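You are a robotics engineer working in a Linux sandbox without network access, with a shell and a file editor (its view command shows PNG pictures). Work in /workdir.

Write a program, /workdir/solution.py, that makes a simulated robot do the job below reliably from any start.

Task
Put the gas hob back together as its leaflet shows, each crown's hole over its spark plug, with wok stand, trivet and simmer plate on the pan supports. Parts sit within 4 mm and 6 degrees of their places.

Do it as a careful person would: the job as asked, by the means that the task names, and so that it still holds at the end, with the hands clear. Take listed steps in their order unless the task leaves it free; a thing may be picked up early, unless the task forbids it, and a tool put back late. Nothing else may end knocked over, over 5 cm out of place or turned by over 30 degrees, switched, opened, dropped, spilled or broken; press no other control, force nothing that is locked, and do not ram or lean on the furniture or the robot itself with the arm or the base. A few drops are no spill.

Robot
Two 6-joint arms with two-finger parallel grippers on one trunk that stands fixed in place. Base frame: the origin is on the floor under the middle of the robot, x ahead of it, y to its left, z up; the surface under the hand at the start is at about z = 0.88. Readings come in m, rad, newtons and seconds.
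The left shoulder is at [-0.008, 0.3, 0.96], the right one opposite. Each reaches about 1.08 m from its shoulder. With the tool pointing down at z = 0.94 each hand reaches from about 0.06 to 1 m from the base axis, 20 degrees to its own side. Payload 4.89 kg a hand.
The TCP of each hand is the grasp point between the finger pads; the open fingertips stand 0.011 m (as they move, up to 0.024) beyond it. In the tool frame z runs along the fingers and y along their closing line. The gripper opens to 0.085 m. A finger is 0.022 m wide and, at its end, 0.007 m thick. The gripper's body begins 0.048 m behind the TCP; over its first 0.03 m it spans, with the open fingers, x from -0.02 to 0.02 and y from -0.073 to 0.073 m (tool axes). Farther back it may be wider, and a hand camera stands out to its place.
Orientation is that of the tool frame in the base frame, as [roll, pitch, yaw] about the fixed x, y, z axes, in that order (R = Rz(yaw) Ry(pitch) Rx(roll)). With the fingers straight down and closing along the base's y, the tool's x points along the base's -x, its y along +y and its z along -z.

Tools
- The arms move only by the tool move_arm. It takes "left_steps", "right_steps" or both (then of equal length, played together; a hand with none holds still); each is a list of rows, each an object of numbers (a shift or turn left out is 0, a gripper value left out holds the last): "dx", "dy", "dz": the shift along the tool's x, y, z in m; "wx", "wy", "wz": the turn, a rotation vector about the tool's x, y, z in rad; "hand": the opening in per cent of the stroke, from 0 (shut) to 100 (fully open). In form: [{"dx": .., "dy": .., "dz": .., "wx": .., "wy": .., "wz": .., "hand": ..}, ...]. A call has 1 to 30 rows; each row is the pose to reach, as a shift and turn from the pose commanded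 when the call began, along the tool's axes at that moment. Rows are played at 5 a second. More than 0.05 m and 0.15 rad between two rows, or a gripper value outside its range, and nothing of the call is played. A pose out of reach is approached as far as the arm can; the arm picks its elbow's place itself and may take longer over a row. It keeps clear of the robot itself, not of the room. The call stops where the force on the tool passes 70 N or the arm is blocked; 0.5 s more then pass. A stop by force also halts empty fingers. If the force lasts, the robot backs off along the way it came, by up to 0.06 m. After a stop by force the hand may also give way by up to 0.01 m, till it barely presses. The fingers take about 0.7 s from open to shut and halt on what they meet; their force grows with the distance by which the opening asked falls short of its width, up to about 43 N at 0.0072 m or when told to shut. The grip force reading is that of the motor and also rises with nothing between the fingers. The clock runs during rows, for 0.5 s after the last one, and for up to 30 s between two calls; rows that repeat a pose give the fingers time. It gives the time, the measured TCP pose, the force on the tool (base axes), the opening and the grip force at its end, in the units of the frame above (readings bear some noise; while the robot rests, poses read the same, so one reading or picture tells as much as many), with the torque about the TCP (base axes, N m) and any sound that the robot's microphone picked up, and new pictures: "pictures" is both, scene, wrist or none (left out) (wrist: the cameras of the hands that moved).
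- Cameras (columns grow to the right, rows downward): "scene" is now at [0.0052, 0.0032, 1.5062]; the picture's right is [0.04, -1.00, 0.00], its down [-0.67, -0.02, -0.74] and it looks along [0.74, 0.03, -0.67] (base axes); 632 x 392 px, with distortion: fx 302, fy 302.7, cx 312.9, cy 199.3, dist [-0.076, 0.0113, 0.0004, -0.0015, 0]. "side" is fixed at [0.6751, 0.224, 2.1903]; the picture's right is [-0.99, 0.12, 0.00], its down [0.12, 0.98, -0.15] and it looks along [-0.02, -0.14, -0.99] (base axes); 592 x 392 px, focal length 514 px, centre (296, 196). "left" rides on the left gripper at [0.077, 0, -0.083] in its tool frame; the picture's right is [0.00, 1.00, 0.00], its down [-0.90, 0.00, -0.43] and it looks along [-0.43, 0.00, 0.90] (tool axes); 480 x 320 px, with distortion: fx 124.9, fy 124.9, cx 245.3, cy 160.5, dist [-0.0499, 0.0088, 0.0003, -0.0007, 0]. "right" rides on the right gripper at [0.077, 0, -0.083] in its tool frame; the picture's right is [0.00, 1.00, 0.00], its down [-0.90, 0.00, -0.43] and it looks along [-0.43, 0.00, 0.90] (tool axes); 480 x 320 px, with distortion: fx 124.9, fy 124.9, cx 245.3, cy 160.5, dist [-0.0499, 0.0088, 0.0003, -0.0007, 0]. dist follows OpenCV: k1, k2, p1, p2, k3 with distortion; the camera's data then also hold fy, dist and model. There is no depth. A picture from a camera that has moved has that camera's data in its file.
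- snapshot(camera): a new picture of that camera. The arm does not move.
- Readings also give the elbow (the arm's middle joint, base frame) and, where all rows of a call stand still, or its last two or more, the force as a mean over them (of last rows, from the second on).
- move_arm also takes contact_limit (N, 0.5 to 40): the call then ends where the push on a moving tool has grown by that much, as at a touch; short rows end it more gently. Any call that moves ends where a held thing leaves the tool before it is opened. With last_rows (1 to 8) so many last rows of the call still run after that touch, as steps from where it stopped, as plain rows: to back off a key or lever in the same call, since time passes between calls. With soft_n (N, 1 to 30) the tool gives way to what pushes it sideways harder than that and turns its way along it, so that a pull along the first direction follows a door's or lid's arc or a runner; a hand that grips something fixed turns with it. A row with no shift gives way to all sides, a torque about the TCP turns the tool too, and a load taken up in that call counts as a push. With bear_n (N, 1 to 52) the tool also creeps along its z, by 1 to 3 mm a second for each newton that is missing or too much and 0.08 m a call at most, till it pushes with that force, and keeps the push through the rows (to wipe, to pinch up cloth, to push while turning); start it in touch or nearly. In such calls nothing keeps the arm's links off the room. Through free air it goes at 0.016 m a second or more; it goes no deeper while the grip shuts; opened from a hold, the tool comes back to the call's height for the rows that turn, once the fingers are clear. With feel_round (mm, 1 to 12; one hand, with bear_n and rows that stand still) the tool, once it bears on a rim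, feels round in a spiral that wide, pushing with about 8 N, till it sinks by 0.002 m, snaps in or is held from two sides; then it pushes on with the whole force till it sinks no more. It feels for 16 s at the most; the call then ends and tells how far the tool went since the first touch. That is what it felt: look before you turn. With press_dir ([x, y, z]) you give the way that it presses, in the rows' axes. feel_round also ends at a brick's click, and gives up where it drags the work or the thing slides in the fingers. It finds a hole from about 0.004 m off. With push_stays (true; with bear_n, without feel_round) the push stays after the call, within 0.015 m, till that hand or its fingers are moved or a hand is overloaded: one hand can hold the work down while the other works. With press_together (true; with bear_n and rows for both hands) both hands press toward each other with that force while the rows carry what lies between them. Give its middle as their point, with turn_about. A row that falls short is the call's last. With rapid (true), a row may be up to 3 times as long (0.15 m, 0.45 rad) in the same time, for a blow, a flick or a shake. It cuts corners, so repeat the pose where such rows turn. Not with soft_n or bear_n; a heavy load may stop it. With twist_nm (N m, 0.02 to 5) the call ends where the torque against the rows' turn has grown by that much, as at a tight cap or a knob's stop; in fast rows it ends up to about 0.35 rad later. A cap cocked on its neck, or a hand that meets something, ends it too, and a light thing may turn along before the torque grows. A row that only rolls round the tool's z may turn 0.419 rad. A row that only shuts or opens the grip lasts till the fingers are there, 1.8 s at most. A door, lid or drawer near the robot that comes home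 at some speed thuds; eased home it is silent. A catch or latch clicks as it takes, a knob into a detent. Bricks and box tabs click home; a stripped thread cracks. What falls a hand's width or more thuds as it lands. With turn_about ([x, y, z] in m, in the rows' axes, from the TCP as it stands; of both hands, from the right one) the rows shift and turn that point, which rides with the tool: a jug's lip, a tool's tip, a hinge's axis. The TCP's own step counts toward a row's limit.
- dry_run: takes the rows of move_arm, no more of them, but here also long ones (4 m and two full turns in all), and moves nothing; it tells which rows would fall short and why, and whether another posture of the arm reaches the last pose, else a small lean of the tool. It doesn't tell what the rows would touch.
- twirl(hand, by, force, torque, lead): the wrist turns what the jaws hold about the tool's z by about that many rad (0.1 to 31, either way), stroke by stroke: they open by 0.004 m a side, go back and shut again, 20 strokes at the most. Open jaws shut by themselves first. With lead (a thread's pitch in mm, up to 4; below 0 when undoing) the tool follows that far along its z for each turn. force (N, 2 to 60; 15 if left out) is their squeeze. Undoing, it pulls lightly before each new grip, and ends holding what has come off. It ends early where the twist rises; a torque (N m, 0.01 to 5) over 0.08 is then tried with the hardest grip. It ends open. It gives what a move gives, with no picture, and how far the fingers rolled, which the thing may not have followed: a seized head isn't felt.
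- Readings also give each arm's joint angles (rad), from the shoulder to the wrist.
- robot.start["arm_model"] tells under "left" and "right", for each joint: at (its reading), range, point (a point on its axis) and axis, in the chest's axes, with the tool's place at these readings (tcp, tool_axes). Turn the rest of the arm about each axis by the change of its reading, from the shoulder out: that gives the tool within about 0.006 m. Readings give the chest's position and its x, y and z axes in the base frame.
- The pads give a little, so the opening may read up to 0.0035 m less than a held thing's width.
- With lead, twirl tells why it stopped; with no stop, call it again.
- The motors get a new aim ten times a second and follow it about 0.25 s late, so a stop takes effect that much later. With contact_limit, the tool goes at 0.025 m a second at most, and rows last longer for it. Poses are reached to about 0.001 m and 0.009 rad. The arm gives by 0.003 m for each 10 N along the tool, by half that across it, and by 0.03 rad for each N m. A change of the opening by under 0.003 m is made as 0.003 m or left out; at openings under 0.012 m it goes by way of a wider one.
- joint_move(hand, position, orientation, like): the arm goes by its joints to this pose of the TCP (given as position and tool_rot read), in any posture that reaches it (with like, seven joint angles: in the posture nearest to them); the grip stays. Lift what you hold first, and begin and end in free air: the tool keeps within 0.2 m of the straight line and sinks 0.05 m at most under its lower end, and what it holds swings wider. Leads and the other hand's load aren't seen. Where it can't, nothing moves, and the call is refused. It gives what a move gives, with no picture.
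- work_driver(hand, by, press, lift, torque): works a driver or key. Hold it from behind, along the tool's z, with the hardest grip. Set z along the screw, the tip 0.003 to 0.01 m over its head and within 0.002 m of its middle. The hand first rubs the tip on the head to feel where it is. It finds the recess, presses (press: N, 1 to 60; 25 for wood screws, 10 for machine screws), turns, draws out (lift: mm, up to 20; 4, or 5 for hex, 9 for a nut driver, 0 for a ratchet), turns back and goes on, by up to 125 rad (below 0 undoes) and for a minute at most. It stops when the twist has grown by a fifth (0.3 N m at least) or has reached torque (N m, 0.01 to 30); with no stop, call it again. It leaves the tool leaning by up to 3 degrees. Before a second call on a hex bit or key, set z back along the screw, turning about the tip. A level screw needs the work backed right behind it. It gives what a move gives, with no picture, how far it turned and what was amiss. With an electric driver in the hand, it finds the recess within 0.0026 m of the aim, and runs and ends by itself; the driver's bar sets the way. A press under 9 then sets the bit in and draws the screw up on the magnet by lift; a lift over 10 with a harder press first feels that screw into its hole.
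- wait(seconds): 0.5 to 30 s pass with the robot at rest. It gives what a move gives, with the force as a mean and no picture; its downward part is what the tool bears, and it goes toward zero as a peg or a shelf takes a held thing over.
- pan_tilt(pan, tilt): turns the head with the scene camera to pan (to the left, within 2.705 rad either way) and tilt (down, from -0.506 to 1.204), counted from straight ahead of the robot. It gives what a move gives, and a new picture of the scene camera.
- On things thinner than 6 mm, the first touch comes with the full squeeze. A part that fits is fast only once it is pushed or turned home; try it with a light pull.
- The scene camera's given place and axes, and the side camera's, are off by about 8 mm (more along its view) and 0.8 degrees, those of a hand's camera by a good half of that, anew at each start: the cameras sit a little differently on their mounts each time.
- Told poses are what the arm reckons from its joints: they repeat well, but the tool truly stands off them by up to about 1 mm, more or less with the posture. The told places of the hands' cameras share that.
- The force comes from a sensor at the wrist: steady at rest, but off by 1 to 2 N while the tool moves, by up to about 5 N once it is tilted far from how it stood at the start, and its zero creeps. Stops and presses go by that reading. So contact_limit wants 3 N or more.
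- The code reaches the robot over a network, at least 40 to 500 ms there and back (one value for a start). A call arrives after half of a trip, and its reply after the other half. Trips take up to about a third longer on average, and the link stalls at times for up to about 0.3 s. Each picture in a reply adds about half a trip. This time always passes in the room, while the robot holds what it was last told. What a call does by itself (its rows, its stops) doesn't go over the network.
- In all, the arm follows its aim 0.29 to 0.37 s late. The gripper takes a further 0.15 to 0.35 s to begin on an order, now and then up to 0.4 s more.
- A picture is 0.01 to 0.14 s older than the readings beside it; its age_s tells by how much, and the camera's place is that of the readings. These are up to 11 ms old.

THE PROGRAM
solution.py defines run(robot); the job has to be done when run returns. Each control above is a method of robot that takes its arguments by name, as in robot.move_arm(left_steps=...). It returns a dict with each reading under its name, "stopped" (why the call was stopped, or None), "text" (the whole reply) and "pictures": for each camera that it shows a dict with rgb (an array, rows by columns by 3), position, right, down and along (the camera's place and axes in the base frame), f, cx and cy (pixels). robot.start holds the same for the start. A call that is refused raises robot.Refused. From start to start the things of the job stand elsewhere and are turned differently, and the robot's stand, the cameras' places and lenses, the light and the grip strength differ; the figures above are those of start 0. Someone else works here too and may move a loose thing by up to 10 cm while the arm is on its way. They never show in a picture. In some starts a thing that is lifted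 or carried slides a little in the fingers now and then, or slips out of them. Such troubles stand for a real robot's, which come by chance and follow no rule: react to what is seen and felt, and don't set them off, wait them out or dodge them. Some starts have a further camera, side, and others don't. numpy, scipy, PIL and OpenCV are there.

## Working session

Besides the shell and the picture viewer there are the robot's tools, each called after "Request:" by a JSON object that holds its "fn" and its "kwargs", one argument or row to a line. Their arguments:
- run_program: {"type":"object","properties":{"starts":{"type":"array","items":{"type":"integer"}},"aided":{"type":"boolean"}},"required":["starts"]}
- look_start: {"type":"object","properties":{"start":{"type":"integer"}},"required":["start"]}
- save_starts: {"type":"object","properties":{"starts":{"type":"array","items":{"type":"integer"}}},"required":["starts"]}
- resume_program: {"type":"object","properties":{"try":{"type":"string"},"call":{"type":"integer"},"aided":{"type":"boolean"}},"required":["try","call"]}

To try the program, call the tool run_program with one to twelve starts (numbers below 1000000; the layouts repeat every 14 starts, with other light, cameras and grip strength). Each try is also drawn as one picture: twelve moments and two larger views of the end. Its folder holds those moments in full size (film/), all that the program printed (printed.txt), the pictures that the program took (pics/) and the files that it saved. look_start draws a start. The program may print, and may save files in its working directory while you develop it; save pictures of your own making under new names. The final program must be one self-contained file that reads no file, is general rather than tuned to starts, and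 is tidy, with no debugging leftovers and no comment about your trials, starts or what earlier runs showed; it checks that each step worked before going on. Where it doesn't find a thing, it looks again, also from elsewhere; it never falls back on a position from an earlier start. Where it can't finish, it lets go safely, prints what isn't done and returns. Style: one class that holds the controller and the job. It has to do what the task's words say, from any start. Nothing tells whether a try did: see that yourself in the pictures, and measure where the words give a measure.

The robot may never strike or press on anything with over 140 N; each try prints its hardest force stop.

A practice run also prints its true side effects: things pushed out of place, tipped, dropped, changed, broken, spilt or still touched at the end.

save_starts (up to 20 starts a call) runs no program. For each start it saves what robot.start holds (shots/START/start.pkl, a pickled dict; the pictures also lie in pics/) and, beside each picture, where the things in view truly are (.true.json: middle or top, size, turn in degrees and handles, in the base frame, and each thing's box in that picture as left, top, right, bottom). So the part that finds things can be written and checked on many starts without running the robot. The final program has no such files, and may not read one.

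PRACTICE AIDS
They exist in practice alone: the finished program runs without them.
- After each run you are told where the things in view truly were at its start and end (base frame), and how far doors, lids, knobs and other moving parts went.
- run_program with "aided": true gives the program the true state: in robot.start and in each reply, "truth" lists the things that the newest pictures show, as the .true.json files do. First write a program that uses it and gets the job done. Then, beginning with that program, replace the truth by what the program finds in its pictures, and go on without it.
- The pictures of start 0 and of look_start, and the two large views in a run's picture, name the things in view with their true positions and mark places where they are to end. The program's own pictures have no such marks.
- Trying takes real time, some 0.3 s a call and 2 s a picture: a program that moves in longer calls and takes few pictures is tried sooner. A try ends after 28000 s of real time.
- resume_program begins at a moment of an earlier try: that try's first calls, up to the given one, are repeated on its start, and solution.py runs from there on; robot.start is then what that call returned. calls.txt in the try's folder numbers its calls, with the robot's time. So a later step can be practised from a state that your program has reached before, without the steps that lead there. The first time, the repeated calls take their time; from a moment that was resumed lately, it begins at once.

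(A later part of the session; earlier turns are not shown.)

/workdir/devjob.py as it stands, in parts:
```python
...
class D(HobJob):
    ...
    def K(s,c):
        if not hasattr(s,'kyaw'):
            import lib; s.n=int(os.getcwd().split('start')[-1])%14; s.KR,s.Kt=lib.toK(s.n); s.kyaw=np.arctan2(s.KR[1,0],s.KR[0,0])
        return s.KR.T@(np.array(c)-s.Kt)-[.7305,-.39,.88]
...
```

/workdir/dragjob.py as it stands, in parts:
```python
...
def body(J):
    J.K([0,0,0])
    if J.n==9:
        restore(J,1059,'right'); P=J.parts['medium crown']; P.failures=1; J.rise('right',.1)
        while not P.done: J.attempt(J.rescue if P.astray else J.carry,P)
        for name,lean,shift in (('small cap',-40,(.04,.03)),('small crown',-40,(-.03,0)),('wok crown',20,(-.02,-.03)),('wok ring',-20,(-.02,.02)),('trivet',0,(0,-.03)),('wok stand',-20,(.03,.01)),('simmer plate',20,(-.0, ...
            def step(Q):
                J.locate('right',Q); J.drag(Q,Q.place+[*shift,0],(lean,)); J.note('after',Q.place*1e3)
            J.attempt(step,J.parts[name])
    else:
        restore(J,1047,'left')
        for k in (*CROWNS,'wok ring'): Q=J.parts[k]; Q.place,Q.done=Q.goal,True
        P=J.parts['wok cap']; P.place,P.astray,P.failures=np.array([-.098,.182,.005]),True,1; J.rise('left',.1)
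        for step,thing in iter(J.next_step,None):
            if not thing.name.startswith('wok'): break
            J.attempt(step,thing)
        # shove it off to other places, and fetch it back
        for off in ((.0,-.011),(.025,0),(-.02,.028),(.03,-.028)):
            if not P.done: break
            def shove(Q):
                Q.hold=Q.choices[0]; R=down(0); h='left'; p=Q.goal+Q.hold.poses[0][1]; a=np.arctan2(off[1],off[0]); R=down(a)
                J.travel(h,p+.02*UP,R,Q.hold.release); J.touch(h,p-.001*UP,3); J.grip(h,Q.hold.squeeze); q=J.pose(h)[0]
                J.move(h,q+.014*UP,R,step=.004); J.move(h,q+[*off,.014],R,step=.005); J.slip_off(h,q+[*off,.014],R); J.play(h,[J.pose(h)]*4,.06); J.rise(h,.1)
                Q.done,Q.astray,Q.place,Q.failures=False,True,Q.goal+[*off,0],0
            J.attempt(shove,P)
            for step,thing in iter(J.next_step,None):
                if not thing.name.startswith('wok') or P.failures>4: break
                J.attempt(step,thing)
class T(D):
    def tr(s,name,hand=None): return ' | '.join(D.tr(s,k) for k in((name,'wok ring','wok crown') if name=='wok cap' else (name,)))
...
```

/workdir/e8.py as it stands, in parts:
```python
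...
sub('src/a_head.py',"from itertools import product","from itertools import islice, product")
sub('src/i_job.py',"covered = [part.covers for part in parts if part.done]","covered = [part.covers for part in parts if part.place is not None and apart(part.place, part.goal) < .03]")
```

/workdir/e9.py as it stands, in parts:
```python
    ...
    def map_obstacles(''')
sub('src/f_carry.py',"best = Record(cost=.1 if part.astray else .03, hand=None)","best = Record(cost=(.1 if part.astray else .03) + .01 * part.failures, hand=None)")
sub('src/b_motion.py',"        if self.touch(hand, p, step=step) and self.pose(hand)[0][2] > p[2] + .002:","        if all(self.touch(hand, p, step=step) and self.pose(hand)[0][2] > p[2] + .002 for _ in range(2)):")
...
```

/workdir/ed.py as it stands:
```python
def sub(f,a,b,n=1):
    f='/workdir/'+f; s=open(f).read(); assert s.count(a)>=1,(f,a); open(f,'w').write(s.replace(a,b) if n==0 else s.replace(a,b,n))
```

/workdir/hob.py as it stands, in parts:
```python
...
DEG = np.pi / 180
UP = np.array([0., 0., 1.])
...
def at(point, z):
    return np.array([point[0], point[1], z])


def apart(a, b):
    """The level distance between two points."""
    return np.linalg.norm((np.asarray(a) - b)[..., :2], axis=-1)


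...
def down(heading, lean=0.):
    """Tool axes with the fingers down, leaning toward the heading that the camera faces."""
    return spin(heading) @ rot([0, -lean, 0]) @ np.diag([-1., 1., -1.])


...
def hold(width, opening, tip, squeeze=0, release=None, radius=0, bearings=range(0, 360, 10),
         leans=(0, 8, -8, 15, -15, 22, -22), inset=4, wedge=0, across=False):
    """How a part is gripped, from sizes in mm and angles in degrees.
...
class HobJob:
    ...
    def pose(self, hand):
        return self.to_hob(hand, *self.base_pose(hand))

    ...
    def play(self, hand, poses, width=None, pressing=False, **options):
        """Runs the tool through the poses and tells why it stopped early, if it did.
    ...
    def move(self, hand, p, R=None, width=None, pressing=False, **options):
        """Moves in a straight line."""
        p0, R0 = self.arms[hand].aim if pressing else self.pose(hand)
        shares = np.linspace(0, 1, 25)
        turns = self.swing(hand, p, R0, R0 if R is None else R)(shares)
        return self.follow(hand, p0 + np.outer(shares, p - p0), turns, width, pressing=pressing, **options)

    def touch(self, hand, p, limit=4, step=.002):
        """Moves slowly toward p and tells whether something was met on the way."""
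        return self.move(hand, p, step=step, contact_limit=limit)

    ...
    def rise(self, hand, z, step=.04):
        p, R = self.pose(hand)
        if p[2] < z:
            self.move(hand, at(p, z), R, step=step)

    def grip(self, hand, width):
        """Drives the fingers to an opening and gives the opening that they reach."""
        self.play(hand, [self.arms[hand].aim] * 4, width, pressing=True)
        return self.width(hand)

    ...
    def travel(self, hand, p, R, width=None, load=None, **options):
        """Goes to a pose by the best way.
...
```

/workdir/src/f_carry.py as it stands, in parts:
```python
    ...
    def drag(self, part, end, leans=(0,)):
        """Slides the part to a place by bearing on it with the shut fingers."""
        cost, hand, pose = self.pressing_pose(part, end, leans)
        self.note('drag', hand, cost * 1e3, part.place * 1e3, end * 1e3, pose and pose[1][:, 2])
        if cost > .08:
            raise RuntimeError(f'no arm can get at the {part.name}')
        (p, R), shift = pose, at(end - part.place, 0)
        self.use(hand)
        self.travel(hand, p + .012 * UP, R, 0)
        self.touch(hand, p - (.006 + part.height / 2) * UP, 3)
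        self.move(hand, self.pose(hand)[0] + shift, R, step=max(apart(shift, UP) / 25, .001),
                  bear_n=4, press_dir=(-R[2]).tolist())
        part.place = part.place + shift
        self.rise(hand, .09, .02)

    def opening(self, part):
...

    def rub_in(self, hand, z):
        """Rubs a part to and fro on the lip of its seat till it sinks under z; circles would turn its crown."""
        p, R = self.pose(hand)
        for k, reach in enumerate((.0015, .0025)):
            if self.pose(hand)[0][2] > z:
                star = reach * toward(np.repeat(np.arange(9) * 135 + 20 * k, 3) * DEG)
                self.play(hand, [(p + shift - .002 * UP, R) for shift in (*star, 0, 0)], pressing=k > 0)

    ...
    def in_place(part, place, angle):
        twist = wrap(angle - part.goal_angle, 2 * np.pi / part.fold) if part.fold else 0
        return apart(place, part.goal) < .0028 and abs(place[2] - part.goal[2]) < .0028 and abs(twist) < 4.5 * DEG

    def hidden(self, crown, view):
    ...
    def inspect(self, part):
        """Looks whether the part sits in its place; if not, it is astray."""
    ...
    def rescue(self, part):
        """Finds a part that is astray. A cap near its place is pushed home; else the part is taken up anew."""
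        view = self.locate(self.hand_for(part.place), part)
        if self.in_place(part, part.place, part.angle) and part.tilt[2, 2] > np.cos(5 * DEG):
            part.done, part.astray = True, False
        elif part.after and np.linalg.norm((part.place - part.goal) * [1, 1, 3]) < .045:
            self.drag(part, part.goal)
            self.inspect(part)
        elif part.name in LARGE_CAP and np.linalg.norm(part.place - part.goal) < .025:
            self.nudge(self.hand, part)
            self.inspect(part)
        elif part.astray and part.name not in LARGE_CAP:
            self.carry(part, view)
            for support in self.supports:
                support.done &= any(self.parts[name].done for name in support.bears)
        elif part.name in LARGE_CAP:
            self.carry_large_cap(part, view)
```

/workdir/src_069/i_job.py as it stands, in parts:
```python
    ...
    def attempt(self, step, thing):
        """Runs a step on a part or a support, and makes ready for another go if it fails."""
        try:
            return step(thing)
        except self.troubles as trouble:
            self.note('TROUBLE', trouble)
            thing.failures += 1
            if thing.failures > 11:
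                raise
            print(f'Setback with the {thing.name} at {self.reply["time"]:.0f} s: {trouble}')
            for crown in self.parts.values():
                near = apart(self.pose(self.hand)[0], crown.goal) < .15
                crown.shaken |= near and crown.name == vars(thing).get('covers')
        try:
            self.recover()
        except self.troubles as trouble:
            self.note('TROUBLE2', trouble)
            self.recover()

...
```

View /workdir/runs/070_start1059/film.png

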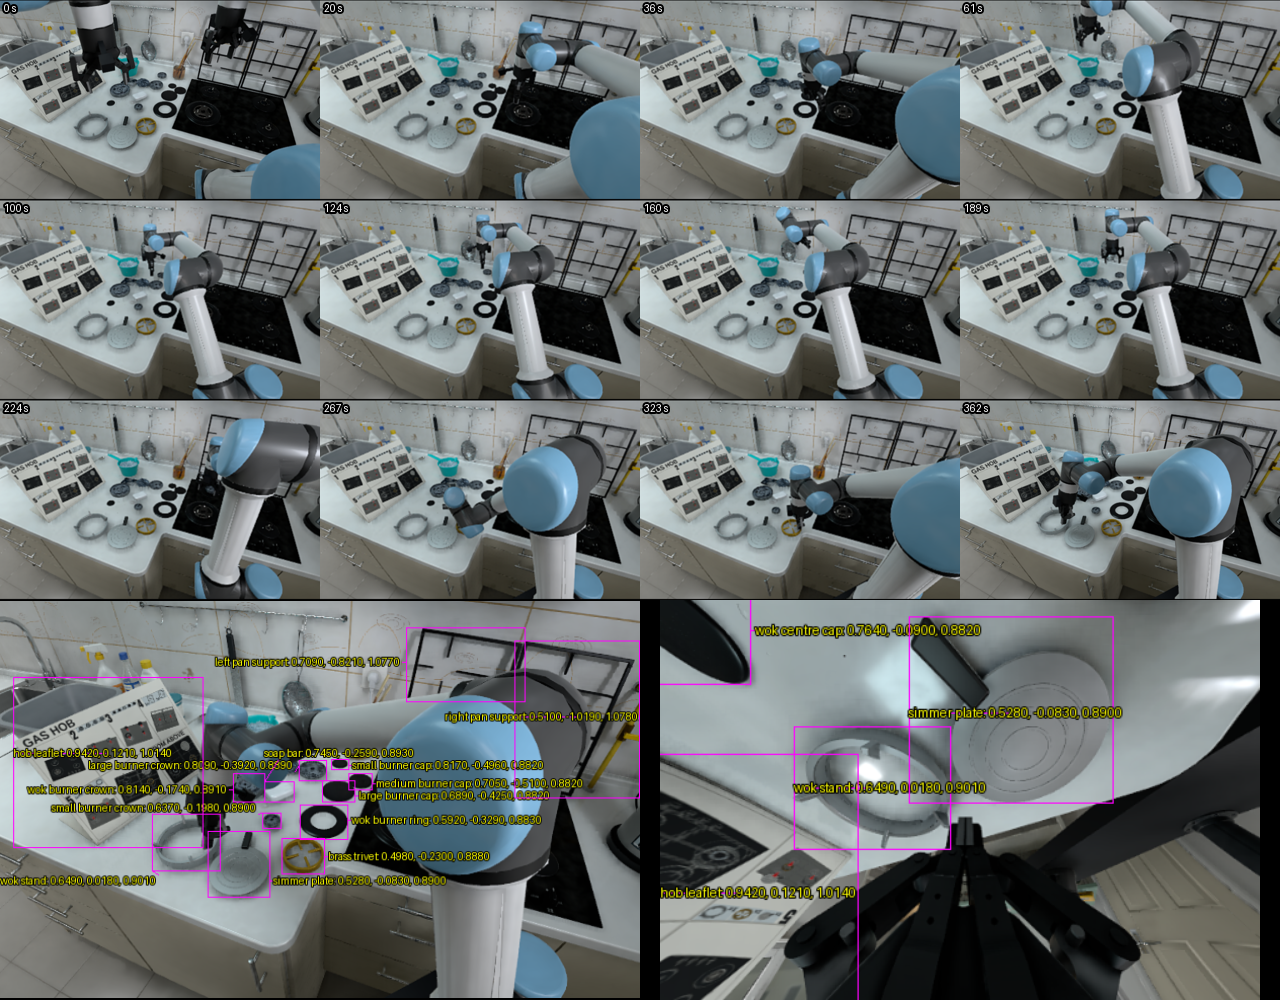

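Request:
{"fn": "resume_program", "kwargs": {
  "try": "069_start1047",
  "call": 277,
  "aided": true
}}

```text
start 1047: the program ran to its end; ended at 1018 s after 104 calls; force stops 0; side effects: none; picture: runs/071_start1047/film.png
truly, at the start (base frame, m): medium burner crown middle [0.911, 0.251, 0.889], turned -14.0 degrees; medium burner cap middle [0.809, 0.088, 0.882], turned -90.0 degrees; wok burner crown middle [0.664, 0.414, 0.891], turned -92.0 degrees; wok centre cap middle [0.541, 0.36, 0.882], turned -41.0 degrees; wok burner ring middle [0.587, 0.13, 0.883], turned -100.0 degrees; large burner crown middle [0.795, 0.243, 0.889], turned -153.0 degrees; large burner cap middle [0.738, 0.137, 0.882], turned -90.0 degrees; small burner crown middle [0.531, 0.285, 0.89], turned -3.0 degrees; small burner cap middle [0.839, 0.148, 0.882], turned -90.0 degrees; left pan support middle [1.031, -0.13, 1.077], turned -89.0 degrees; right pan support middle [1.031, -0.411, 1.078], turned -90.0 degrees; wok stand middle [0.41, 0.42, 0.901], turned -90.0 degrees; brass trivet middle [0.422, 0.19, 0.888], turned -55.0 degrees; simmer plate middle [0.358, 0.292, 0.89], turned 142.0 degrees; medium burner knob middle [0.533, -0.24, 0.896], turned to 0.0 degrees (shut 0.0, open 270.0); wok burner knob middle [0.533, -0.3, 0.896], turned to 0.0 degrees (shut 0.0, open 270.0)
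truly, at the end (base frame, m): medium burner crown middle [0.857, -0.09, 0.9], turned -28.0 degrees; medium burner cap middle [0.809, 0.088, 0.882], turned -90.0 degrees; wok burner crown middle [0.654, -0.077, 0.904], turned 153.0 degrees; wok centre cap middle [0.655, -0.076, 0.916], turned -26.0 degrees; wok burner ring middle [0.585, 0.165, 0.883], turned -101.0 degrees; large burner crown middle [0.853, -0.402, 0.9], turned -21.0 degrees; large burner cap middle [0.738, 0.137, 0.882], turned -90.0 degrees; small burner crown middle [0.655, -0.402, 0.897], turned -16.0 degrees; small burner cap middle [0.839, 0.148, 0.882], turned -90.0 degrees; left pan support middle [1.031, -0.13, 1.077], turned -89.0 degrees; right pan support middle [1.031, -0.411, 1.078], turned -90.0 degrees; wok stand middle [0.41, 0.42, 0.901], turned -90.0 degrees; brass trivet middle [0.422, 0.19, 0.888], turned -55.0 degrees; simmer plate middle [0.358, 0.292, 0.89], turned 142.0 degrees; top pan unit pan drawer middle [0.725, -0.206, 0.756], slid to 0.0 (shut 0.0, open 0.475); medium burner knob middle [0.533, -0.24, 0.896], turned to 0.0 degrees (shut 0.0, open 270.0)
truly, parts that move: medium burner knob turns from 0 (shut) to 270 (open) degrees: 0 at the start, 0 to 0 on the way, 0 at the end; wok burner knob turns from 0 (shut) to 270 (open) degrees: 0 at the start, 0 to 0 on the way, 0 at the end; large burner knob turns from 0 (shut) to 270 (open) degrees: 0 at the start, 0 to 0 on the way, 0 at the end; small burner knob turns from 0 (shut) to 270 (open) degrees: 0 at the start, 0 to 0 on the way, 0 at the end; top pan unit pan drawer slides from 0 (shut) to 475 (open) mm: 0 at the start, 0 to 0 on the way, 0 at the end
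Setback with the wok ring at 820 s: the wok ring does not sit right
```

```bash
cd /workdir && cut -c1-220 runs/071_start1047/log.txt | grep -E "##|drag|shove|^[0-9]+ l  " | grep -v real | head -90
```

```text
742 ## CARRY wok cap (-98.0 182.0 5.0) | (-92.5 175.0 40.0) y-24 t9 | (-74.5 164.0 36.0) y-101 t0 | (-74.5 164.0 24.0) y153 t0
752 ## hunt 0.53 (-92.7 174.3 36.0) (2.5 3.7 0.0) 0.00 from (-98.0 182.0 5.0) | (-92.5 175.0 40.0) y-24 t9 | (-74.5 164.0 36.0) y-101 t0 | (-74.5 164.0 24.0) y153 t0
752 ## drag left 0.03 (-92.7 174.3 36.0) (-75.1 163.3 33.0) (0.0 0.0 -1.0) | (-92.5 175.0 40.0) y-24 t9 | (-74.5 164.0 36.0) y-101 t0 | (-74.5 164.0 24.0) y153 t0
759 l rescue/drag/travel (-91.9 174.7 91.1) dz0.7 w0.0 F(0 -1 -0) (-92.5 175.0 40.0) y-24 t9 | (-74.5 164.0 36.0) y-101 t0 | (-74.5 164.0 24.0) y153 t0 
760 l rescue/drag/travel (-93.0 174.4 77.2) dz-0.2 w0.0 F(-1 -0 -0) (-92.5 175.0 40.0) y-24 t9 | (-74.5 164.0 36.0) y-101 t0 | (-74.5 164.0 24.0) y153 t0 
762 l rescue/drag/touch (-92.6 173.9 67.8) dz10.9 w0.0 F(-1 -1 1) (-92.5 175.0 41.0) y-25 t1 | (-74.5 164.0 36.0) y-101 t0 | (-74.5 164.0 24.0) y153 t0 TOUCH
767 l rescue/drag (-75.5 163.0 63.6) dz-4.2 w0.0 F(-1 0 5) (-79.5 165.0 37.0) y-25 t1 | (-73.5 163.0 36.0) y-101 t0 | (-73.5 163.0 24.0) y153 t0 
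769 l rescue/drag/rise (-75.3 162.8 88.6) dz-1.4 w0.0 F(-0 -0 0) (-79.5 165.0 36.0) y-25 t6 | (-73.5 163.0 36.0) y-101 t0 | (-73.5 163.0 24.0) y153 t0 
771 ## check wok cap 0.19 (-2.0 0.0) -1.15 | (-79.5 165.0 36.0) y-25 t6 | (-73.5 163.0 36.0) y-101 t0 | (-73.5 163.0 24.0) y153 t0
771 ## CARRY wok ring (-75.1 163.3 33.0) | (-73.5 163.0 36.0) y-101 t0
773 ## check wok ring 0.24 (2.5 -1.0) -1.15 | (-73.5 163.0 36.0) y-101 t0
773 ## CARRY wok cap (-75.1 163.3 33.0) | (-79.5 165.0 36.0) y-25 t6 | (-73.5 163.0 36.0) y-101 t0 | (-73.5 163.0 24.0) y153 t0
789 l  (-75.4 163.2 73.6) dz-0.4 w42.5 F(-1 0 0) (-79.5 165.0 36.0) y-25 t6 | (-73.5 163.0 36.0) y-101 t0 | (-73.5 163.0 24.0) y153 t0 
790 l  (-75.4 152.1 74.2) dz0.2 w42.5 F(-0 0 -0) (-79.5 165.0 36.0) y-25 t6 | (-73.5 163.0 36.0) y-101 t0 | (-73.5 163.0 24.0) y153 t0 
793 l  (-74.4 152.6 74.3) dz0.0 w60.5 F(-1 -1 0) (-79.5 165.0 36.0) y-25 t6 | (-73.5 163.0 36.0) y-101 t0 | (-73.5 163.0 24.0) y153 t0 
794 ## CARRY wok cap (-75.1 152.3 33.0) | (-79.5 165.0 36.0) y-25 t6 | (-73.5 163.0 36.0) y-101 t0 | (-73.5 163.0 24.0) y153 t0
804 ## hunt 0.59 (-78.7 164.3 33.5) (-3.7 -3.7 0.0) 0.00 from (-98.0 182.0 5.0) | (-79.5 165.0 36.0) y-25 t6 | (-73.5 163.0 36.0) y-101 t0 | (-73.5 163.0 24.0) y153 t0
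804 ## drag left 4.14 (-78.7 164.3 33.5) (-75.1 163.3 33.0) (0.0 0.0 -1.0) | (-79.5 165.0 36.0) y-25 t6 | (-73.5 163.0 36.0) y-101 t0 | (-73.5 163.0 24.0) y153 t0
809 l rescue/drag/travel (-78.9 164.7 88.5) dz0.1 w0.0 F(-1 0 -1) (-79.5 165.0 36.0) y-25 t6 | (-73.5 163.0 36.0) y-101 t0 | (-73.5 163.0 24.0) y153 t0 
810 l rescue/drag/travel (-78.9 164.4 75.2) dz0.3 w0.0 F(-1 -0 0) (-79.5 165.0 36.0) y-25 t6 | (-73.5 163.0 36.0) y-101 t0 | (-73.5 163.0 24.0) y153 t0 
813 l rescue/drag/touch (-78.3 163.5 63.5) dz9.1 w0.0 F(0 -1 1) (-79.5 165.0 37.0) y-25 t1 | (-73.5 163.0 36.0) y-101 t0 | (-73.5 163.0 24.0) y153 t0 TOUCH
814 l rescue/drag (-75.9 162.9 63.4) dz-0.1 w0.0 F(-1 -0 3) (-76.5 165.0 37.0) y-25 t1 | (-73.5 163.0 36.0) y-101 t0 | (-73.5 163.0 24.0) y153 t0 
816 l rescue/drag/rise (-75.2 163.2 88.5) dz-1.5 w0.0 F(-1 -1 -0) (-76.5 165.0 36.0) y-25 t5 | (-73.5 163.0 36.0) y-101 t0 | (-73.5 163.0 24.0) y153 t0 
818 ## check wok cap 0.31 (-1.5 0.7) 1.15 | (-76.5 165.0 36.0) y-25 t5 | (-73.5 163.0 36.0) y-101 t0 | (-73.5 163.0 24.0) y153 t0
818 ## CARRY wok ring (-75.1 163.3 33.0) | (-73.5 163.0 36.0) y-101 t0
820 ## check wok ring 0.37 (2.5 -1.3) 2.29 | (-73.5 163.0 36.0) y-101 t0
820 ## TROUBLE the wok ring does not sit right | (-73.5 163.0 36.0) y-101 t0
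824 ## CARRY wok ring (-75.1 163.3 33.0) | (-73.5 163.0 36.0) y-101 t0
834 ## hunt 0.54 (-73.1 162.8 36.5) (-1.3 1.8 0.0) 0.00 from (-75.1 163.3 33.0) | (-73.5 163.0 36.0) y-101 t0
844 ## take left cost 0.04 lean 0.00 seen (-73.1 162.8 36.5) 0.00 to (-145.0 405.0 0.0) 0.00 | (-73.5 163.0 36.0) y-101 t0
869 ## CARRY wok cap (-75.1 163.3 33.0) | (-77.5 166.0 36.0) y-25 t5 | (-145.5 405.0 3.0) y-101 t0 | (-74.5 163.0 24.0) y153 t0
883 l  (-74.9 163.7 68.2) dz0.1 w46.4 F(-0 -0 -1) (-77.5 165.0 50.0) y-24 t5 | (-145.5 405.0 3.0) y-101 t0 | (-74.5 163.0 24.0) y153 t0 
885 l  (-49.3 163.7 67.8) dz-0.3 w46.4 F(-1 -1 -1) (-51.5 165.0 50.0) y-24 t5 | (-145.5 405.0 3.0) y-101 t0 | (-74.5 163.0 24.0) y153 t0 
888 l  (-50.5 163.3 68.8) dz0.0 w60.5 F(-1 -0 -0) (-53.5 161.0 37.0) y-26 t0 | (-145.5 405.0 3.0) y-101 t0 | (-74.5 163.0 24.0) y153 t0 
889 ## CARRY wok cap (-50.1 163.3 33.0) | (-53.5 161.0 37.0) y-26 t0 | (-145.5 405.0 3.0) y-101 t0 | (-74.5 163.0 24.0) y153 t0
899 ## hunt 0.89 (-53.5 160.0 33.5) (0.0 -1.2 0.0) 0.00 from (-98.0 182.0 5.0) | (-53.5 161.0 37.0) y-26 t0 | (-145.5 405.0 3.0) y-101 t0 | (-74.5 163.0 24.0) y153 t0
899 ## drag left 0.01 (-53.5 160.0 33.5) (-75.1 163.3 33.0) (0.0 0.0 -1.0) | (-53.5 161.0 37.0) y-26 t0 | (-145.5 405.0 3.0) y-101 t0 | (-74.5 163.0 24.0) y153 t0
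904 l rescue/drag/travel (-54.1 160.0 87.5) dz-0.4 w0.0 F(0 0 0) (-53.5 161.0 37.0) y-26 t0 | (-145.5 405.0 3.0) y-101 t0 | (-74.5 163.0 24.0) y153 t0 
905 l rescue/drag/travel (-52.9 159.6 75.4) dz0.5 w0.0 F(0 0 -0) (-53.5 161.0 37.0) y-26 t0 | (-145.5 405.0 3.0) y-101 t0 | (-74.5 163.0 24.0) y153 t0 
907 l rescue/drag/touch (-53.1 159.6 63.7) dz9.3 w0.0 F(-1 0 0) (-53.5 161.0 37.0) y-26 t0 | (-145.5 405.0 3.0) y-101 t0 | (-74.5 163.0 24.0) y153 t0 TOUCH
912 l rescue/drag (-74.2 163.6 63.6) dz-0.1 w0.0 F(2 -1 4) (-73.5 165.0 37.0) y-26 t0 | (-145.5 405.0 3.0) y-101 t0 | (-76.5 163.0 24.0) y153 t0 
914 l rescue/drag/rise (-75.3 163.5 87.8) dz-2.2 w0.0 F(-1 0 -0) (-73.5 165.0 36.0) y-26 t5 | (-145.5 405.0 3.0) y-101 t0 | (-76.5 163.0 24.0) y153 t0 
916 ## check wok cap 0.40 (0.8 1.0) -5.16 | (-73.5 165.0 36.0) y-26 t5 | (-145.5 405.0 3.0) y-101 t0 | (-76.5 163.0 24.0) y153 t0
916 ## CARRY wok cap (-75.1 163.3 33.0) | (-73.5 165.0 36.0) y-26 t5 | (-145.5 405.0 3.0) y-101 t0 | (-76.5 163.0 24.0) y153 t0
932 l  (-75.4 163.3 67.9) dz-0.3 w46.4 F(-0 -0 -0) (-75.5 164.0 50.0) y-26 t4 | (-145.5 405.0 3.0) y-101 t0 | (-76.5 163.0 24.0) y153 t0 
935 l  (-94.2 191.2 68.2) dz0.0 w46.4 F(0 -0 0) (-94.5 192.0 50.0) y-26 t4 | (-145.5 405.0 3.0) y-101 t0 | (-76.5 163.0 24.0) y153 t0 
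938 l  (-95.2 190.9 68.0) dz0.0 w60.5 F(-1 -0 -1) (-96.5 191.0 37.0) y-26 t0 | (-145.5 405.0 3.0) y-101 t0 | (-76.5 163.0 24.0) y153 t0 
939 ## CARRY wok cap (-95.1 191.3 33.0) | (-96.5 191.0 37.0) y-26 t0 | (-145.5 405.0 3.0) y-101 t0 | (-76.5 163.0 24.0) y153 t0
949 ## hunt 0.56 (-96.2 190.0 34.0) (1.2 0.0 0.0) 0.00 from (-98.0 182.0 5.0) | (-96.5 191.0 37.0) y-26 t0 | (-145.5 405.0 3.0) y-101 t0 | (-76.5 163.0 24.0) y153 t0
949 ## drag left 0.02 (-96.2 190.0 34.0) (-75.1 163.3 33.0) (0.0 0.0 -1.0) | (-96.5 191.0 37.0) y-26 t0 | (-145.5 405.0 3.0) y-101 t0 | (-76.5 163.0 24.0) y153 t0
954 l rescue/drag/travel (-97.1 189.6 88.6) dz0.2 w0.0 F(-1 -0 -0) (-96.5 191.0 37.0) y-26 t0 | (-145.5 405.0 3.0) y-101 t0 | (-76.5 163.0 24.0) y153 t0 
955 l rescue/drag/travel (-95.2 190.0 75.1) dz-0.3 w0.0 F(-0 -1 0) (-96.5 191.0 37.0) y-26 t0 | (-145.5 405.0 3.0) y-101 t0 | (-76.5 163.0 24.0) y153 t0 
957 l rescue/drag/touch (-95.7 190.0 63.9) dz9.0 w0.0 F(-1 -0 1) (-96.5 191.0 37.0) y-26 t0 | (-145.5 405.0 3.0) y-101 t0 | (-76.5 163.0 24.0) y153 t0 TOUCH
963 l rescue/drag (-74.9 163.5 63.4) dz-0.5 w0.0 F(-1 2 5) (-75.5 165.0 37.0) y-26 t1 | (-145.5 405.0 3.0) y-101 t0 | (-74.5 162.0 24.0) y153 t0 
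964 l rescue/drag/rise (-75.0 163.6 88.6) dz-1.4 w0.0 F(-0 0 -1) (-75.5 165.0 36.0) y-26 t5 | (-145.5 405.0 3.0) y-101 t0 | (-74.5 162.0 24.0) y153 t0 
967 ## check wok cap 0.36 (-0.8 0.5) -2.86 | (-75.5 165.0 36.0) y-26 t5 | (-145.5 405.0 3.0) y-101 t0 | (-74.5 162.0 24.0) y153 t0
967 ## CARRY wok cap (-75.1 163.3 33.0) | (-75.5 165.0 36.0) y-26 t5 | (-145.5 405.0 3.0) y-101 t0 | (-74.5 162.0 24.0) y153 t0
984 l  (-75.2 163.4 68.3) dz-0.2 w46.4 F(0 -0 -1) (-75.5 165.0 50.0) y-26 t5 | (-145.5 405.0 3.0) y-101 t0 | (-74.5 162.0 24.0) y153 t0 
987 l  (-44.9 135.7 68.6) dz0.1 w46.4 F(-1 -0 -1) (-45.5 137.0 50.0) y-26 t5 | (-145.5 405.0 3.0) y-101 t0 | (-74.5 162.0 24.0) y153 t0 
990 l  (-44.9 135.5 68.5) dz0.0 w60.8 F(-1 -0 -1) (-45.5 137.0 37.0) y-26 t1 | (-145.5 405.0 3.0) y-101 t0 | (-74.5 162.0 24.0) y153 t0 
991 ## CARRY wok cap (-45.1 135.3 33.0) | (-45.5 137.0 37.0) y-26 t1 | (-145.5 405.0 3.0) y-101 t0 | (-74.5 162.0 24.0) y153 t0
1001 ## hunt 0.52 (-43.7 136.0 33.0) (-2.5 -3.7 0.0) 0.00 from (-98.0 182.0 5.0) | (-45.5 137.0 37.0) y-26 t1 | (-145.5 405.0 3.0) y-101 t0 | (-74.5 162.0 24.0) y153 t0
1001 ## drag left 0.03 (-43.7 136.0 33.0) (-75.1 163.3 33.0) (0.0 0.0 -1.0) | (-45.5 137.0 37.0) y-26 t1 | (-145.5 405.0 3.0) y-101 t0 | (-74.5 162.0 24.0) y153 t0
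1005 l rescue/drag/travel (-43.3 136.0 86.8) dz-0.6 w0.0 F(-1 -0 -1) (-45.5 137.0 37.0) y-26 t1 | (-145.5 405.0 3.0) y-101 t0 | (-74.5 162.0 24.0) y153 t0 
1006 l rescue/drag/travel (-44.3 135.8 75.0) dz0.6 w0.0 F(-0 -0 -0) (-45.5 137.0 37.0) y-26 t1 | (-145.5 405.0 3.0) y-101 t0 | (-74.5 162.0 24.0) y153 t0 
1008 l rescue/drag/touch (-44.2 136.0 64.1) dz10.2 w0.0 F(-1 0 1) (-45.5 137.0 37.0) y-26 t0 | (-145.5 405.0 3.0) y-101 t0 | (-74.5 162.0 24.0) y153 t0 TOUCH
1015 l rescue/drag (-74.8 162.6 63.2) dz-0.9 w0.0 F(1 -1 4) (-75.5 163.0 36.0) y-26 t4 | (-145.5 405.0 3.0) y-101 t0 | (-76.5 163.0 24.0) y153 t0 
1016 l rescue/drag/rise (-75.2 163.3 88.2) dz-1.8 w0.0 F(-0 -0 -0) (-75.5 164.0 36.0) y-26 t3 | (-145.5 405.0 3.0) y-101 t0 | (-76.5 163.0 24.0) y153 t0 
1018 ## check wok cap 0.44 (-0.5 -0.5) -1.15 | (-75.5 164.0 36.0) y-26 t3 | (-145.5 405.0 3.0) y-101 t0 | (-76.5 163.0 24.0) y153 t0
```

```bash
cd /workdir && python - <<'EOF'
from ed import sub
sub('src/f_carry.py',"""                  bear_n=4, press_dir=(-R[2]).tolist())
        part.place = part.place + shift
        self.rise(hand, .09, .02)
""","""                  bear_n=6, press_dir=(-R[2]).tolist())
        part.place = part.place + shift
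        if end is part.goal:
            self.rub_in(hand, 0, .0005)
        self.rise(hand, .09, .02)
""")
sub('src/f_carry.py','''"""Slides the part to a place by bearing on it with the shut fingers."""''','''"""Slides the part to a place, or into its seat, by bearing on it with the shut fingers."""''')
sub('src/f_carry.py',"    def rub_in(self, hand, z):","    def rub_in(self, hand, z, press=.002):")
sub('src/f_carry.py',"(p + shift - .002 * UP, R) for shift in (*star, 0, 0)","(p + shift - press * UP, R) for shift in (*star, 0, 0)")
sub('src/f_carry.py',"""            self.drag(part, part.goal)
            self.inspect(part)
""","""            far = apart(part.place, part.goal) > .008
            self.drag(part, part.goal)
            if far:
                raise RuntimeError(f'the {part.name} was slid a long way and may have lagged behind')
            self.inspect(part)
""")
sub('src/f_carry.py',"""        return apart(place, part.goal) < .0028 and abs(place[2] - part.goal[2]) < .0028 and abs(twist) < 4.5 * DEG
""","""        level = -.0028 < place[2] - part.goal[2] < (.0045 if part.covers else .0028)
        return apart(place, part.goal) < .0028 and level and abs(twist) < 4.5 * DEG
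""")
sub('src/i_job.py',"""            return step(thing)
        except self.troubles as trouble:
""","""            step(thing)
            thing.sightings = []
            return
        except self.troubles as trouble:
""")
# harness: put the cap on the ring's edge with the fingers, from where the program left it
s=open('dragjob.py').read()
a=s.index("        # shove it off"); b=s.index("class T(D)")
s=s[:a]+'''        # slide it up on the ring's edge is not possible: lift it out if it is seated, drop it elsewhere
        for off in ((.0,-.019),(.028,0.004),(-.024,.03)):
            if not P.done or not J.parts['wok ring'].done: break
            def shove(Q):
                h='left'; R=down(np.arctan2(off[1],off[0])); t=[t for t in J.reply['truth'] if t['name']==tn('wok cap')][0]
                p=at(J.K(t['centre']),Q.goal[2])+[.0007,-.0008,0]+Q.hold.poses[0][1]
                J.travel(h,p+.02*UP,R,Q.hold.release); J.touch(h,p-.003*UP,5); J.grip(h,Q.hold.squeeze); q=J.pose(h)[0]
                J.move(h,q+.014*UP,R,step=.004); J.move(h,q+[*off,.014],R,step=.005); J.play(h,[J.pose(h)]*4,.06); J.rise(h,.1)
                Q.done,Q.astray,Q.place,Q.failures=False,True,Q.goal+[*off,0],0; J.parts['wok ring'].shaken=True
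            J.attempt(shove,P)
            for step,thing in iter(J.next_step,None):
                if not thing.name.startswith('wok') or P.failures>4: break
                J.attempt(step,thing)
'''+s[b:]
s=s.replace("P.place,P.astray,P.failures=np.array([-.098,.182,.005]),True,1; J.rise('left',.1)","P.place,P.astray,P.failures=np.array([-.098,.182,.005]),True,1; J.parts['wok ring'].shaken=True; J.rise('left',.1)")
open('dragjob.py','w').write(s)
EOF
python build.py; grep -h "## check wok cap" runs/0[45]*/log.txt | awk '{print $6}' | sort -n | tr '\n' ' '; echo; grep -h "## check wok ring" runs/0[45]*/log.txt | sed 's/.*ring \(.*\) |\(.*\)/\1 \2/' | awk '{gsub(/[()]/,""); printf "%.1f ", sqrt($2*$2+$3*$3)}' | tr ' ' '\n' | sort -n | tr '\n' ' '
```

```text
0.11 0.12 0.12 0.12 0.12 0.12 0.12 0.12 0.12 0.12 0.22 0.23 0.23 0.23 0.25 0.25 0.26 0.27 0.27 0.27 0.28 0.28 0.28 0.28 0.28 0.29 0.29 0.29 0.29 0.29 0.29 0.29 0.30 0.30 0.31 0.31 0.31 0.31 0.31 0.31 0.32 0.32 0.32 0.33 0.33 0.33 0.33 0.33 0.34 0.34 0.34 0.34 0.34 0.34 0.35 0.35 0.35 0.35 0.35 0.35 0.35 0.35 0.35 0.36 0.36 0.36 0.36 0.36 0.36 0.36 0.37 0.37 0.37 0.37 0.37 0.37 0.37 0.38 0.38 0.38 0.38 0.38 0.38 0.38 0.39 0.39 0.39 0.39 0.39 0.40 0.40 0.40 0.40 0.40 0.40 0.41 0.41 0.41 0.42 0.43 0.43 0.43 0.44 0.44 0.45 0.45 0.49 0.49 
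0.0 0.0 0.0 0.2 0.2 0.2 0.2 0.2 0.3 0.3 0.4 0.4 0.4 0.5 0.5 0.5 0.5 0.5 0.5 0.5 0.5 0.5 0.5 0.5 0.6 0.6 0.6 0.6 0.6 0.6 0.6 0.7 0.7 0.7 0.7 0.7 0.7 0.7 0.7 0.7 0.7 0.7 0.7 0.7 0.7 0.8 0.8 0.9 0.9 0.9 0.9 0.9 0.9 0.9 0.9 0.9 1.0 1.0 1.0 1.0 1.0 1.0 1.0 1.0 1.0 1.0 1.0 1.0 1.0 1.0 1.0 1.0 1.1 1.1 1.1 1.1 1.1 1.1 1.1 1.1 1.1 1.1 1.1 1.2 1.2 1.2 1.2 1.2 1.2 1.2 1.3 1.3 1.3 1.3 1.3 1.3 1.3 1.3 1.3 1.3 1.4 1.4 1.4 1.5 1.5 1.5 1.5 1.5 1.5 1.6 1.6 1.6 1.6 1.6 1.7 1.7 1.7 1.8 1.8 1.8 1.9 2.0 2.0 2.0 2.0 2.1 2.1 2.1 2.1 2.1 2.1 2.2 2.2 2.2 2.3 2.4 2.4 2.5 2.5 2.7 
```

Request:
{"fn": "resume_program", "kwargs": {
  "try": "069_start1047",
  "call": 277,
  "aided": true
}}

```text
start 1047: the program ran to its end; ended at 950 s after 68 calls; force stops 0; side effects: none; picture: runs/072_start1047/film.png
truly, at the start (base frame, m): medium burner crown middle [0.911, 0.251, 0.889], turned -14.0 degrees; medium burner cap middle [0.809, 0.088, 0.882], turned -90.0 degrees; wok burner crown middle [0.664, 0.414, 0.891], turned -92.0 degrees; wok centre cap middle [0.541, 0.36, 0.882], turned -41.0 degrees; wok burner ring middle [0.587, 0.13, 0.883], turned -100.0 degrees; large burner crown middle [0.795, 0.243, 0.889], turned -153.0 degrees; large burner cap middle [0.738, 0.137, 0.882], turned -90.0 degrees; small burner crown middle [0.531, 0.285, 0.89], turned -3.0 degrees; small burner cap middle [0.839, 0.148, 0.882], turned -90.0 degrees; left pan support middle [1.031, -0.13, 1.077], turned -89.0 degrees; right pan support middle [1.031, -0.411, 1.078], turned -90.0 degrees; wok stand middle [0.41, 0.42, 0.901], turned -90.0 degrees; brass trivet middle [0.422, 0.19, 0.888], turned -55.0 degrees; simmer plate middle [0.358, 0.292, 0.89], turned 142.0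 degrees; medium burner knob middle [0.533, -0.24, 0.896], turned to 0.0 degrees (shut 0.0, open 270.0); wok burner knob middle [0.533, -0.3, 0.896], turned to 0.0 degrees (shut 0.0, open 270.0)
truly, at the end (base frame, m): medium burner crown middle [0.857, -0.09, 0.9], turned -28.0 degrees; medium burner cap middle [0.809, 0.088, 0.882], turned -90.0 degrees; wok burner crown middle [0.656, -0.077, 0.904], turned 155.0 degrees; wok centre cap middle [0.656, -0.078, 0.915], turned -24.0 degrees; wok burner ring middle [0.656, -0.078, 0.916], turned -100.0 degrees; large burner crown middle [0.853, -0.402, 0.9], turned -21.0 degrees; large burner cap middle [0.738, 0.137, 0.882], turned -90.0 degrees; small burner crown middle [0.655, -0.402, 0.897], turned -16.0 degrees; small burner cap middle [0.839, 0.148, 0.882], turned -90.0 degrees; left pan support middle [1.031, -0.13, 1.077], turned -89.0 degrees; right pan support middle [1.031, -0.411, 1.078], turned -90.0 degrees; wok stand middle [0.41, 0.42, 0.901], turned -90.0 degrees; brass trivet middle [0.422, 0.19, 0.888], turned -55.0 degrees; simmer plate middle [0.358, 0.292, 0.89], turned 142.0 degrees; medium burner knob middle [0.533, -0.24, 0.896], turned to 0.0 degrees (shut 0.0, open 270.0); wok burner knob middle [0.533, -0.3, 0.896], turned to 0.0 degrees (shut 0.0, open 270.0)
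truly, parts that move: medium burner knob turns from 0 (shut) to 270 (open) degrees: 0 at the start, 0 to 0 on the way, 0 at the end; wok burner knob turns from 0 (shut) to 270 (open) degrees: 0 at the start, 0 to 0 on the way, 0 at the end; top pan unit pan drawer slides from 0 (shut) to 475 (open) mm: 0 at the start, 0 to 0 on the way, 0 at the end
Setback with the wok cap at 783 s: the wok cap was slid a long way and may have lagged behind
Setback with the wok cap at 859 s: the wok cap was slid a long way and may have lagged behind
```

```bash
cd /workdir && cut -c1-200 runs/072_start1047/log.txt | grep -E "##|drag|^[0-9]+ l  " | grep -v -E "real|travel" | head -70
```

```text
742 ## CARRY wok cap (-98.0 182.0 5.0) | (-92.5 175.0 40.0) y-24 t9 | (-74.5 164.0 36.0) y-101 t0 | (-74.5 164.0 24.0) y153 t0
753 ## hunt 0.58 (-92.7 174.5 36.0) (2.5 2.5 0.0) 0.00 from (-98.0 182.0 5.0) | (-92.5 175.0 40.0) y-24 t9 | (-74.5 164.0 36.0) y-101 t0 | (-74.5 164.0 24.0) y153 t0
753 ## drag left 0.03 (-92.7 174.5 36.0) (-75.1 163.3 33.0) (0.0 0.0 -1.0) | (-92.5 175.0 40.0) y-24 t9 | (-74.5 164.0 36.0) y-101 t0 | (-74.5 164.0 24.0) y153 t0
763 l rescue/drag/touch (-92.7 174.1 67.6) dz10.7 w0.0 F(-1 -1 1) (-92.5 175.0 41.0) y-25 t1 | (-74.5 164.0 36.0) y-101 t0 | (-74.5 164.0 24.0) y153 t0 TOUCH
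768 l rescue/drag (-75.7 163.5 63.0) dz-4.6 w0.0 F(-3 1 6) (-76.5 164.0 36.0) y-26 t5 | (-72.5 163.0 36.0) y-100 t0 | (-73.5 163.0 24.0) y153 t0 
775 l rescue/drag/rub_in (-74.3 163.2 62.7) dz0.2 w0.0 F(1 -2 7) (-75.5 164.0 36.0) y-26 t3 | (-73.5 164.0 36.0) y-101 t0 | (-73.5 164.0 24.0) y153 t0 
781 l rescue/drag/rub_in (-74.5 163.6 61.5) dz-1.0 w0.0 F(1 -0 5) (-74.5 163.0 35.0) y-25 t0 | (-73.5 164.0 36.0) y-100 t0 | (-74.5 163.0 24.0) y153 t0 
783 l rescue/drag/rise (-75.5 163.4 88.8) dz-1.2 w0.0 F(-1 -0 -0) (-74.5 163.0 35.0) y-25 t0 | (-73.5 164.0 36.0) y-100 t0 | (-74.5 163.0 24.0) y153 t0 
783 ## TROUBLE the wok cap was slid a long way and may have lagged behind | (-74.5 163.0 35.0) y-25 t0 | (-73.5 164.0 36.0) y-100 t0 | (-74.5 163.0 24.0) y153 t0
787 ## CARRY wok cap (-75.1 163.3 36.0) | (-74.5 163.0 35.0) y-25 t0 | (-73.5 164.0 36.0) y-100 t0 | (-74.5 163.0 24.0) y153 t0
797 ## hunt 0.82 (-74.5 162.3 31.5) (-1.2 -1.2 0.0) 0.00 from (-98.0 182.0 5.0) | (-74.5 163.0 35.0) y-25 t0 | (-73.5 164.0 36.0) y-100 t0 | (-74.5 163.0 24.0) y153 t0
797 ## CARRY wok ring (-75.1 163.3 33.0) | (-73.5 164.0 36.0) y-100 t0
801 ## check wok ring 0.30 (1.2 -0.5) -2.29 | (-73.5 164.0 36.0) y-100 t0
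801 ## CARRY wok cap (-74.5 162.3 31.5) | (-74.5 163.0 35.0) y-25 t0 | (-73.5 164.0 36.0) y-100 t0 | (-74.5 163.0 24.0) y153 t0
817 l  (-73.8 162.3 66.2) dz-2.7 w46.4 F(-1 -0 -5) (-74.5 163.0 46.0) y-25 t0 | (-73.5 163.0 47.0) y-100 t0 | (-73.5 163.0 35.0) y153 t0 
819 l  (-73.8 143.5 69.0) dz0.1 w46.1 F(0 -0 -4) (-74.5 144.0 49.0) y-25 t4 | (-73.5 145.0 49.0) y-100 t4 | (-73.5 145.0 37.0) y154 t4 
821 l  (-73.9 143.6 69.0) dz0.0 w60.5 F(-0 -1 -1) (-69.5 145.0 46.0) y-26 t8 | (-69.5 145.0 47.0) y-101 t9 | (-68.5 147.0 35.0) y153 t9 
822 ## CARRY wok cap (-75.1 144.3 33.0) | (-69.5 145.0 46.0) y-26 t8 | (-68.5 145.0 47.0) y-101 t9 | (-68.5 147.0 35.0) y153 t9
832 ## hunt 0.70 (-69.6 144.3 43.5) (6.2 -3.7 0.0) 0.00 from (-75.1 144.3 33.0) | (-69.5 145.0 46.0) y-26 t8 | (-68.5 145.0 47.0) y-101 t9 | (-68.5 147.0 35.0) y153 t9
832 ## drag left 0.03 (-69.6 144.3 43.5) (-75.1 163.3 33.0) (0.0 0.0 -1.0) | (-69.5 145.0 46.0) y-26 t8 | (-68.5 145.0 47.0) y-101 t9 | (-68.5 147.0 35.0) y153 t9
840 l rescue/drag/touch (-68.5 144.0 74.5) dz10.1 w0.0 F(-1 -0 1) (-69.5 144.0 46.0) y-26 t6 | (-68.5 145.0 47.0) y-101 t7 | (-68.5 146.0 35.0) y153 t7 TOUCH
845 l rescue/drag (-74.5 162.8 61.6) dz-12.9 w0.0 F(-1 -2 2) (-76.5 163.0 35.0) y-24 t0 | (-77.5 164.0 36.0) y-100 t0 | (-76.5 164.0 24.0) y154 t0  SHORT
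852 l rescue/drag/rub_in (-74.1 163.3 61.6) dz0.5 w0.0 F(1 -0 2) (-75.5 163.0 35.0) y-24 t0 | (-75.5 163.0 36.0) y-100 t0 | (-74.5 163.0 24.0) y155 t0 
858 l rescue/drag/rub_in (-74.1 163.3 61.6) dz0.5 w0.0 F(1 0 3) (-74.5 162.0 35.0) y-24 t0 | (-75.5 163.0 36.0) y-100 t0 | (-74.5 163.0 24.0) y155 t0 
859 l rescue/drag/rise (-74.7 163.2 88.7) dz-1.3 w0.0 F(-1 -0 -1) (-74.5 162.0 35.0) y-24 t0 | (-75.5 163.0 36.0) y-100 t0 | (-74.5 163.0 24.0) y155 t0 
859 ## TROUBLE the wok cap was slid a long way and may have lagged behind | (-74.5 162.0 35.0) y-24 t0 | (-75.5 163.0 36.0) y-100 t0 | (-74.5 163.0 24.0) y155 t0
863 ## CARRY wok cap (-75.1 163.3 43.5) | (-74.5 162.0 35.0) y-24 t0 | (-75.5 163.0 36.0) y-100 t0 | (-74.5 163.0 24.0) y155 t0
874 ## hunt 0.71 (-74.6 161.8 32.0) (1.2 0.0 0.0) 0.00 from (-75.1 144.3 33.0) | (-74.5 162.0 35.0) y-24 t0 | (-75.5 163.0 36.0) y-100 t0 | (-74.5 163.0 24.0) y155 t0
874 ## CARRY wok ring (-75.1 163.3 33.0) | (-75.5 163.0 36.0) y-100 t0
878 ## check wok ring 0.35 (0.0 -0.7) 0.00 | (-75.5 163.0 36.0) y-100 t0
878 ## CARRY wok cap (-74.6 161.8 32.0) | (-74.5 162.0 35.0) y-24 t0 | (-75.5 163.0 36.0) y-100 t0 | (-74.5 163.0 24.0) y155 t0
896 l  (-74.1 161.1 72.3) dz-1.2 w42.8 F(-1 -1 0) (-74.5 162.0 35.0) y-24 t0 | (-74.5 162.0 36.0) y-100 t0 | (-74.5 163.0 24.0) y155 t0 
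898 l  (-45.9 165.2 73.5) dz0.0 w42.8 F(-1 -0 -0) (-74.5 162.0 35.0) y-24 t0 | (-74.5 162.0 36.0) y-100 t0 | (-74.5 163.0 24.0) y155 t0 
900 l  (-45.9 165.0 73.6) dz0.1 w60.1 F(-1 -0 -0) (-74.5 162.0 35.0) y-24 t0 | (-74.5 162.0 36.0) y-100 t0 | (-74.5 163.0 24.0) y155 t0 
901 ## CARRY wok cap (-47.1 167.3 33.0) | (-74.5 162.0 35.0) y-24 t0 | (-74.5 162.0 36.0) y-100 t0 | (-74.5 163.0 24.0) y155 t0
911 ## hunt 0.74 (-74.6 161.1 32.0) (0.0 3.7 0.0) 0.00 from (-47.1 167.3 33.0) | (-74.5 162.0 35.0) y-24 t0 | (-74.5 162.0 36.0) y-100 t0 | (-74.5 163.0 24.0) y155 t0
911 ## CARRY wok ring (-75.1 163.3 33.0) | (-74.5 162.0 36.0) y-100 t0
916 ## check wok ring 0.29 (0.2 -2.2) 0.00 | (-74.5 162.0 36.0) y-100 t0
916 ## CARRY wok cap (-74.6 161.1 32.0) | (-74.5 162.0 35.0) y-24 t0 | (-74.5 162.0 36.0) y-100 t0 | (-74.5 163.0 24.0) y155 t0
930 l  (-73.4 161.7 72.4) dz-1.5 w43.2 F(-0 0 -1) (-74.5 162.0 35.0) y-24 t0 | (-74.5 162.0 36.0) y-100 t0 | (-74.5 163.0 24.0) y155 t0 
932 l  (-97.2 190.7 74.4) dz0.5 w43.2 F(-0 -1 -1) (-74.5 162.0 35.0) y-24 t0 | (-74.5 162.0 36.0) y-100 t0 | (-74.5 163.0 24.0) y155 t0 
934 l  (-97.2 190.5 74.3) dz-0.1 w60.1 F(0 -1 -1) (-74.5 162.0 35.0) y-24 t0 | (-74.5 162.0 36.0) y-100 t0 | (-74.5 163.0 24.0) y155 t0 
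935 ## CARRY wok cap (-99.1 193.3 33.0) | (-74.5 162.0 35.0) y-24 t0 | (-74.5 162.0 36.0) y-100 t0 | (-74.5 163.0 24.0) y155 t0
945 ## hunt 0.77 (-74.1 161.3 32.0) (-2.5 -2.5 0.0) 0.00 from (-99.1 193.3 33.0) | (-74.5 162.0 35.0) y-24 t0 | (-74.5 162.0 36.0) y-100 t0 | (-74.5 163.0 24.0) y155 t0
945 ## CARRY wok ring (-75.1 163.3 33.0) | (-74.5 162.0 36.0) y-100 t0
950 ## check wok ring 0.29 (0.7 -2.0) -2.29 | (-74.5 162.0 36.0) y-100 t0
```

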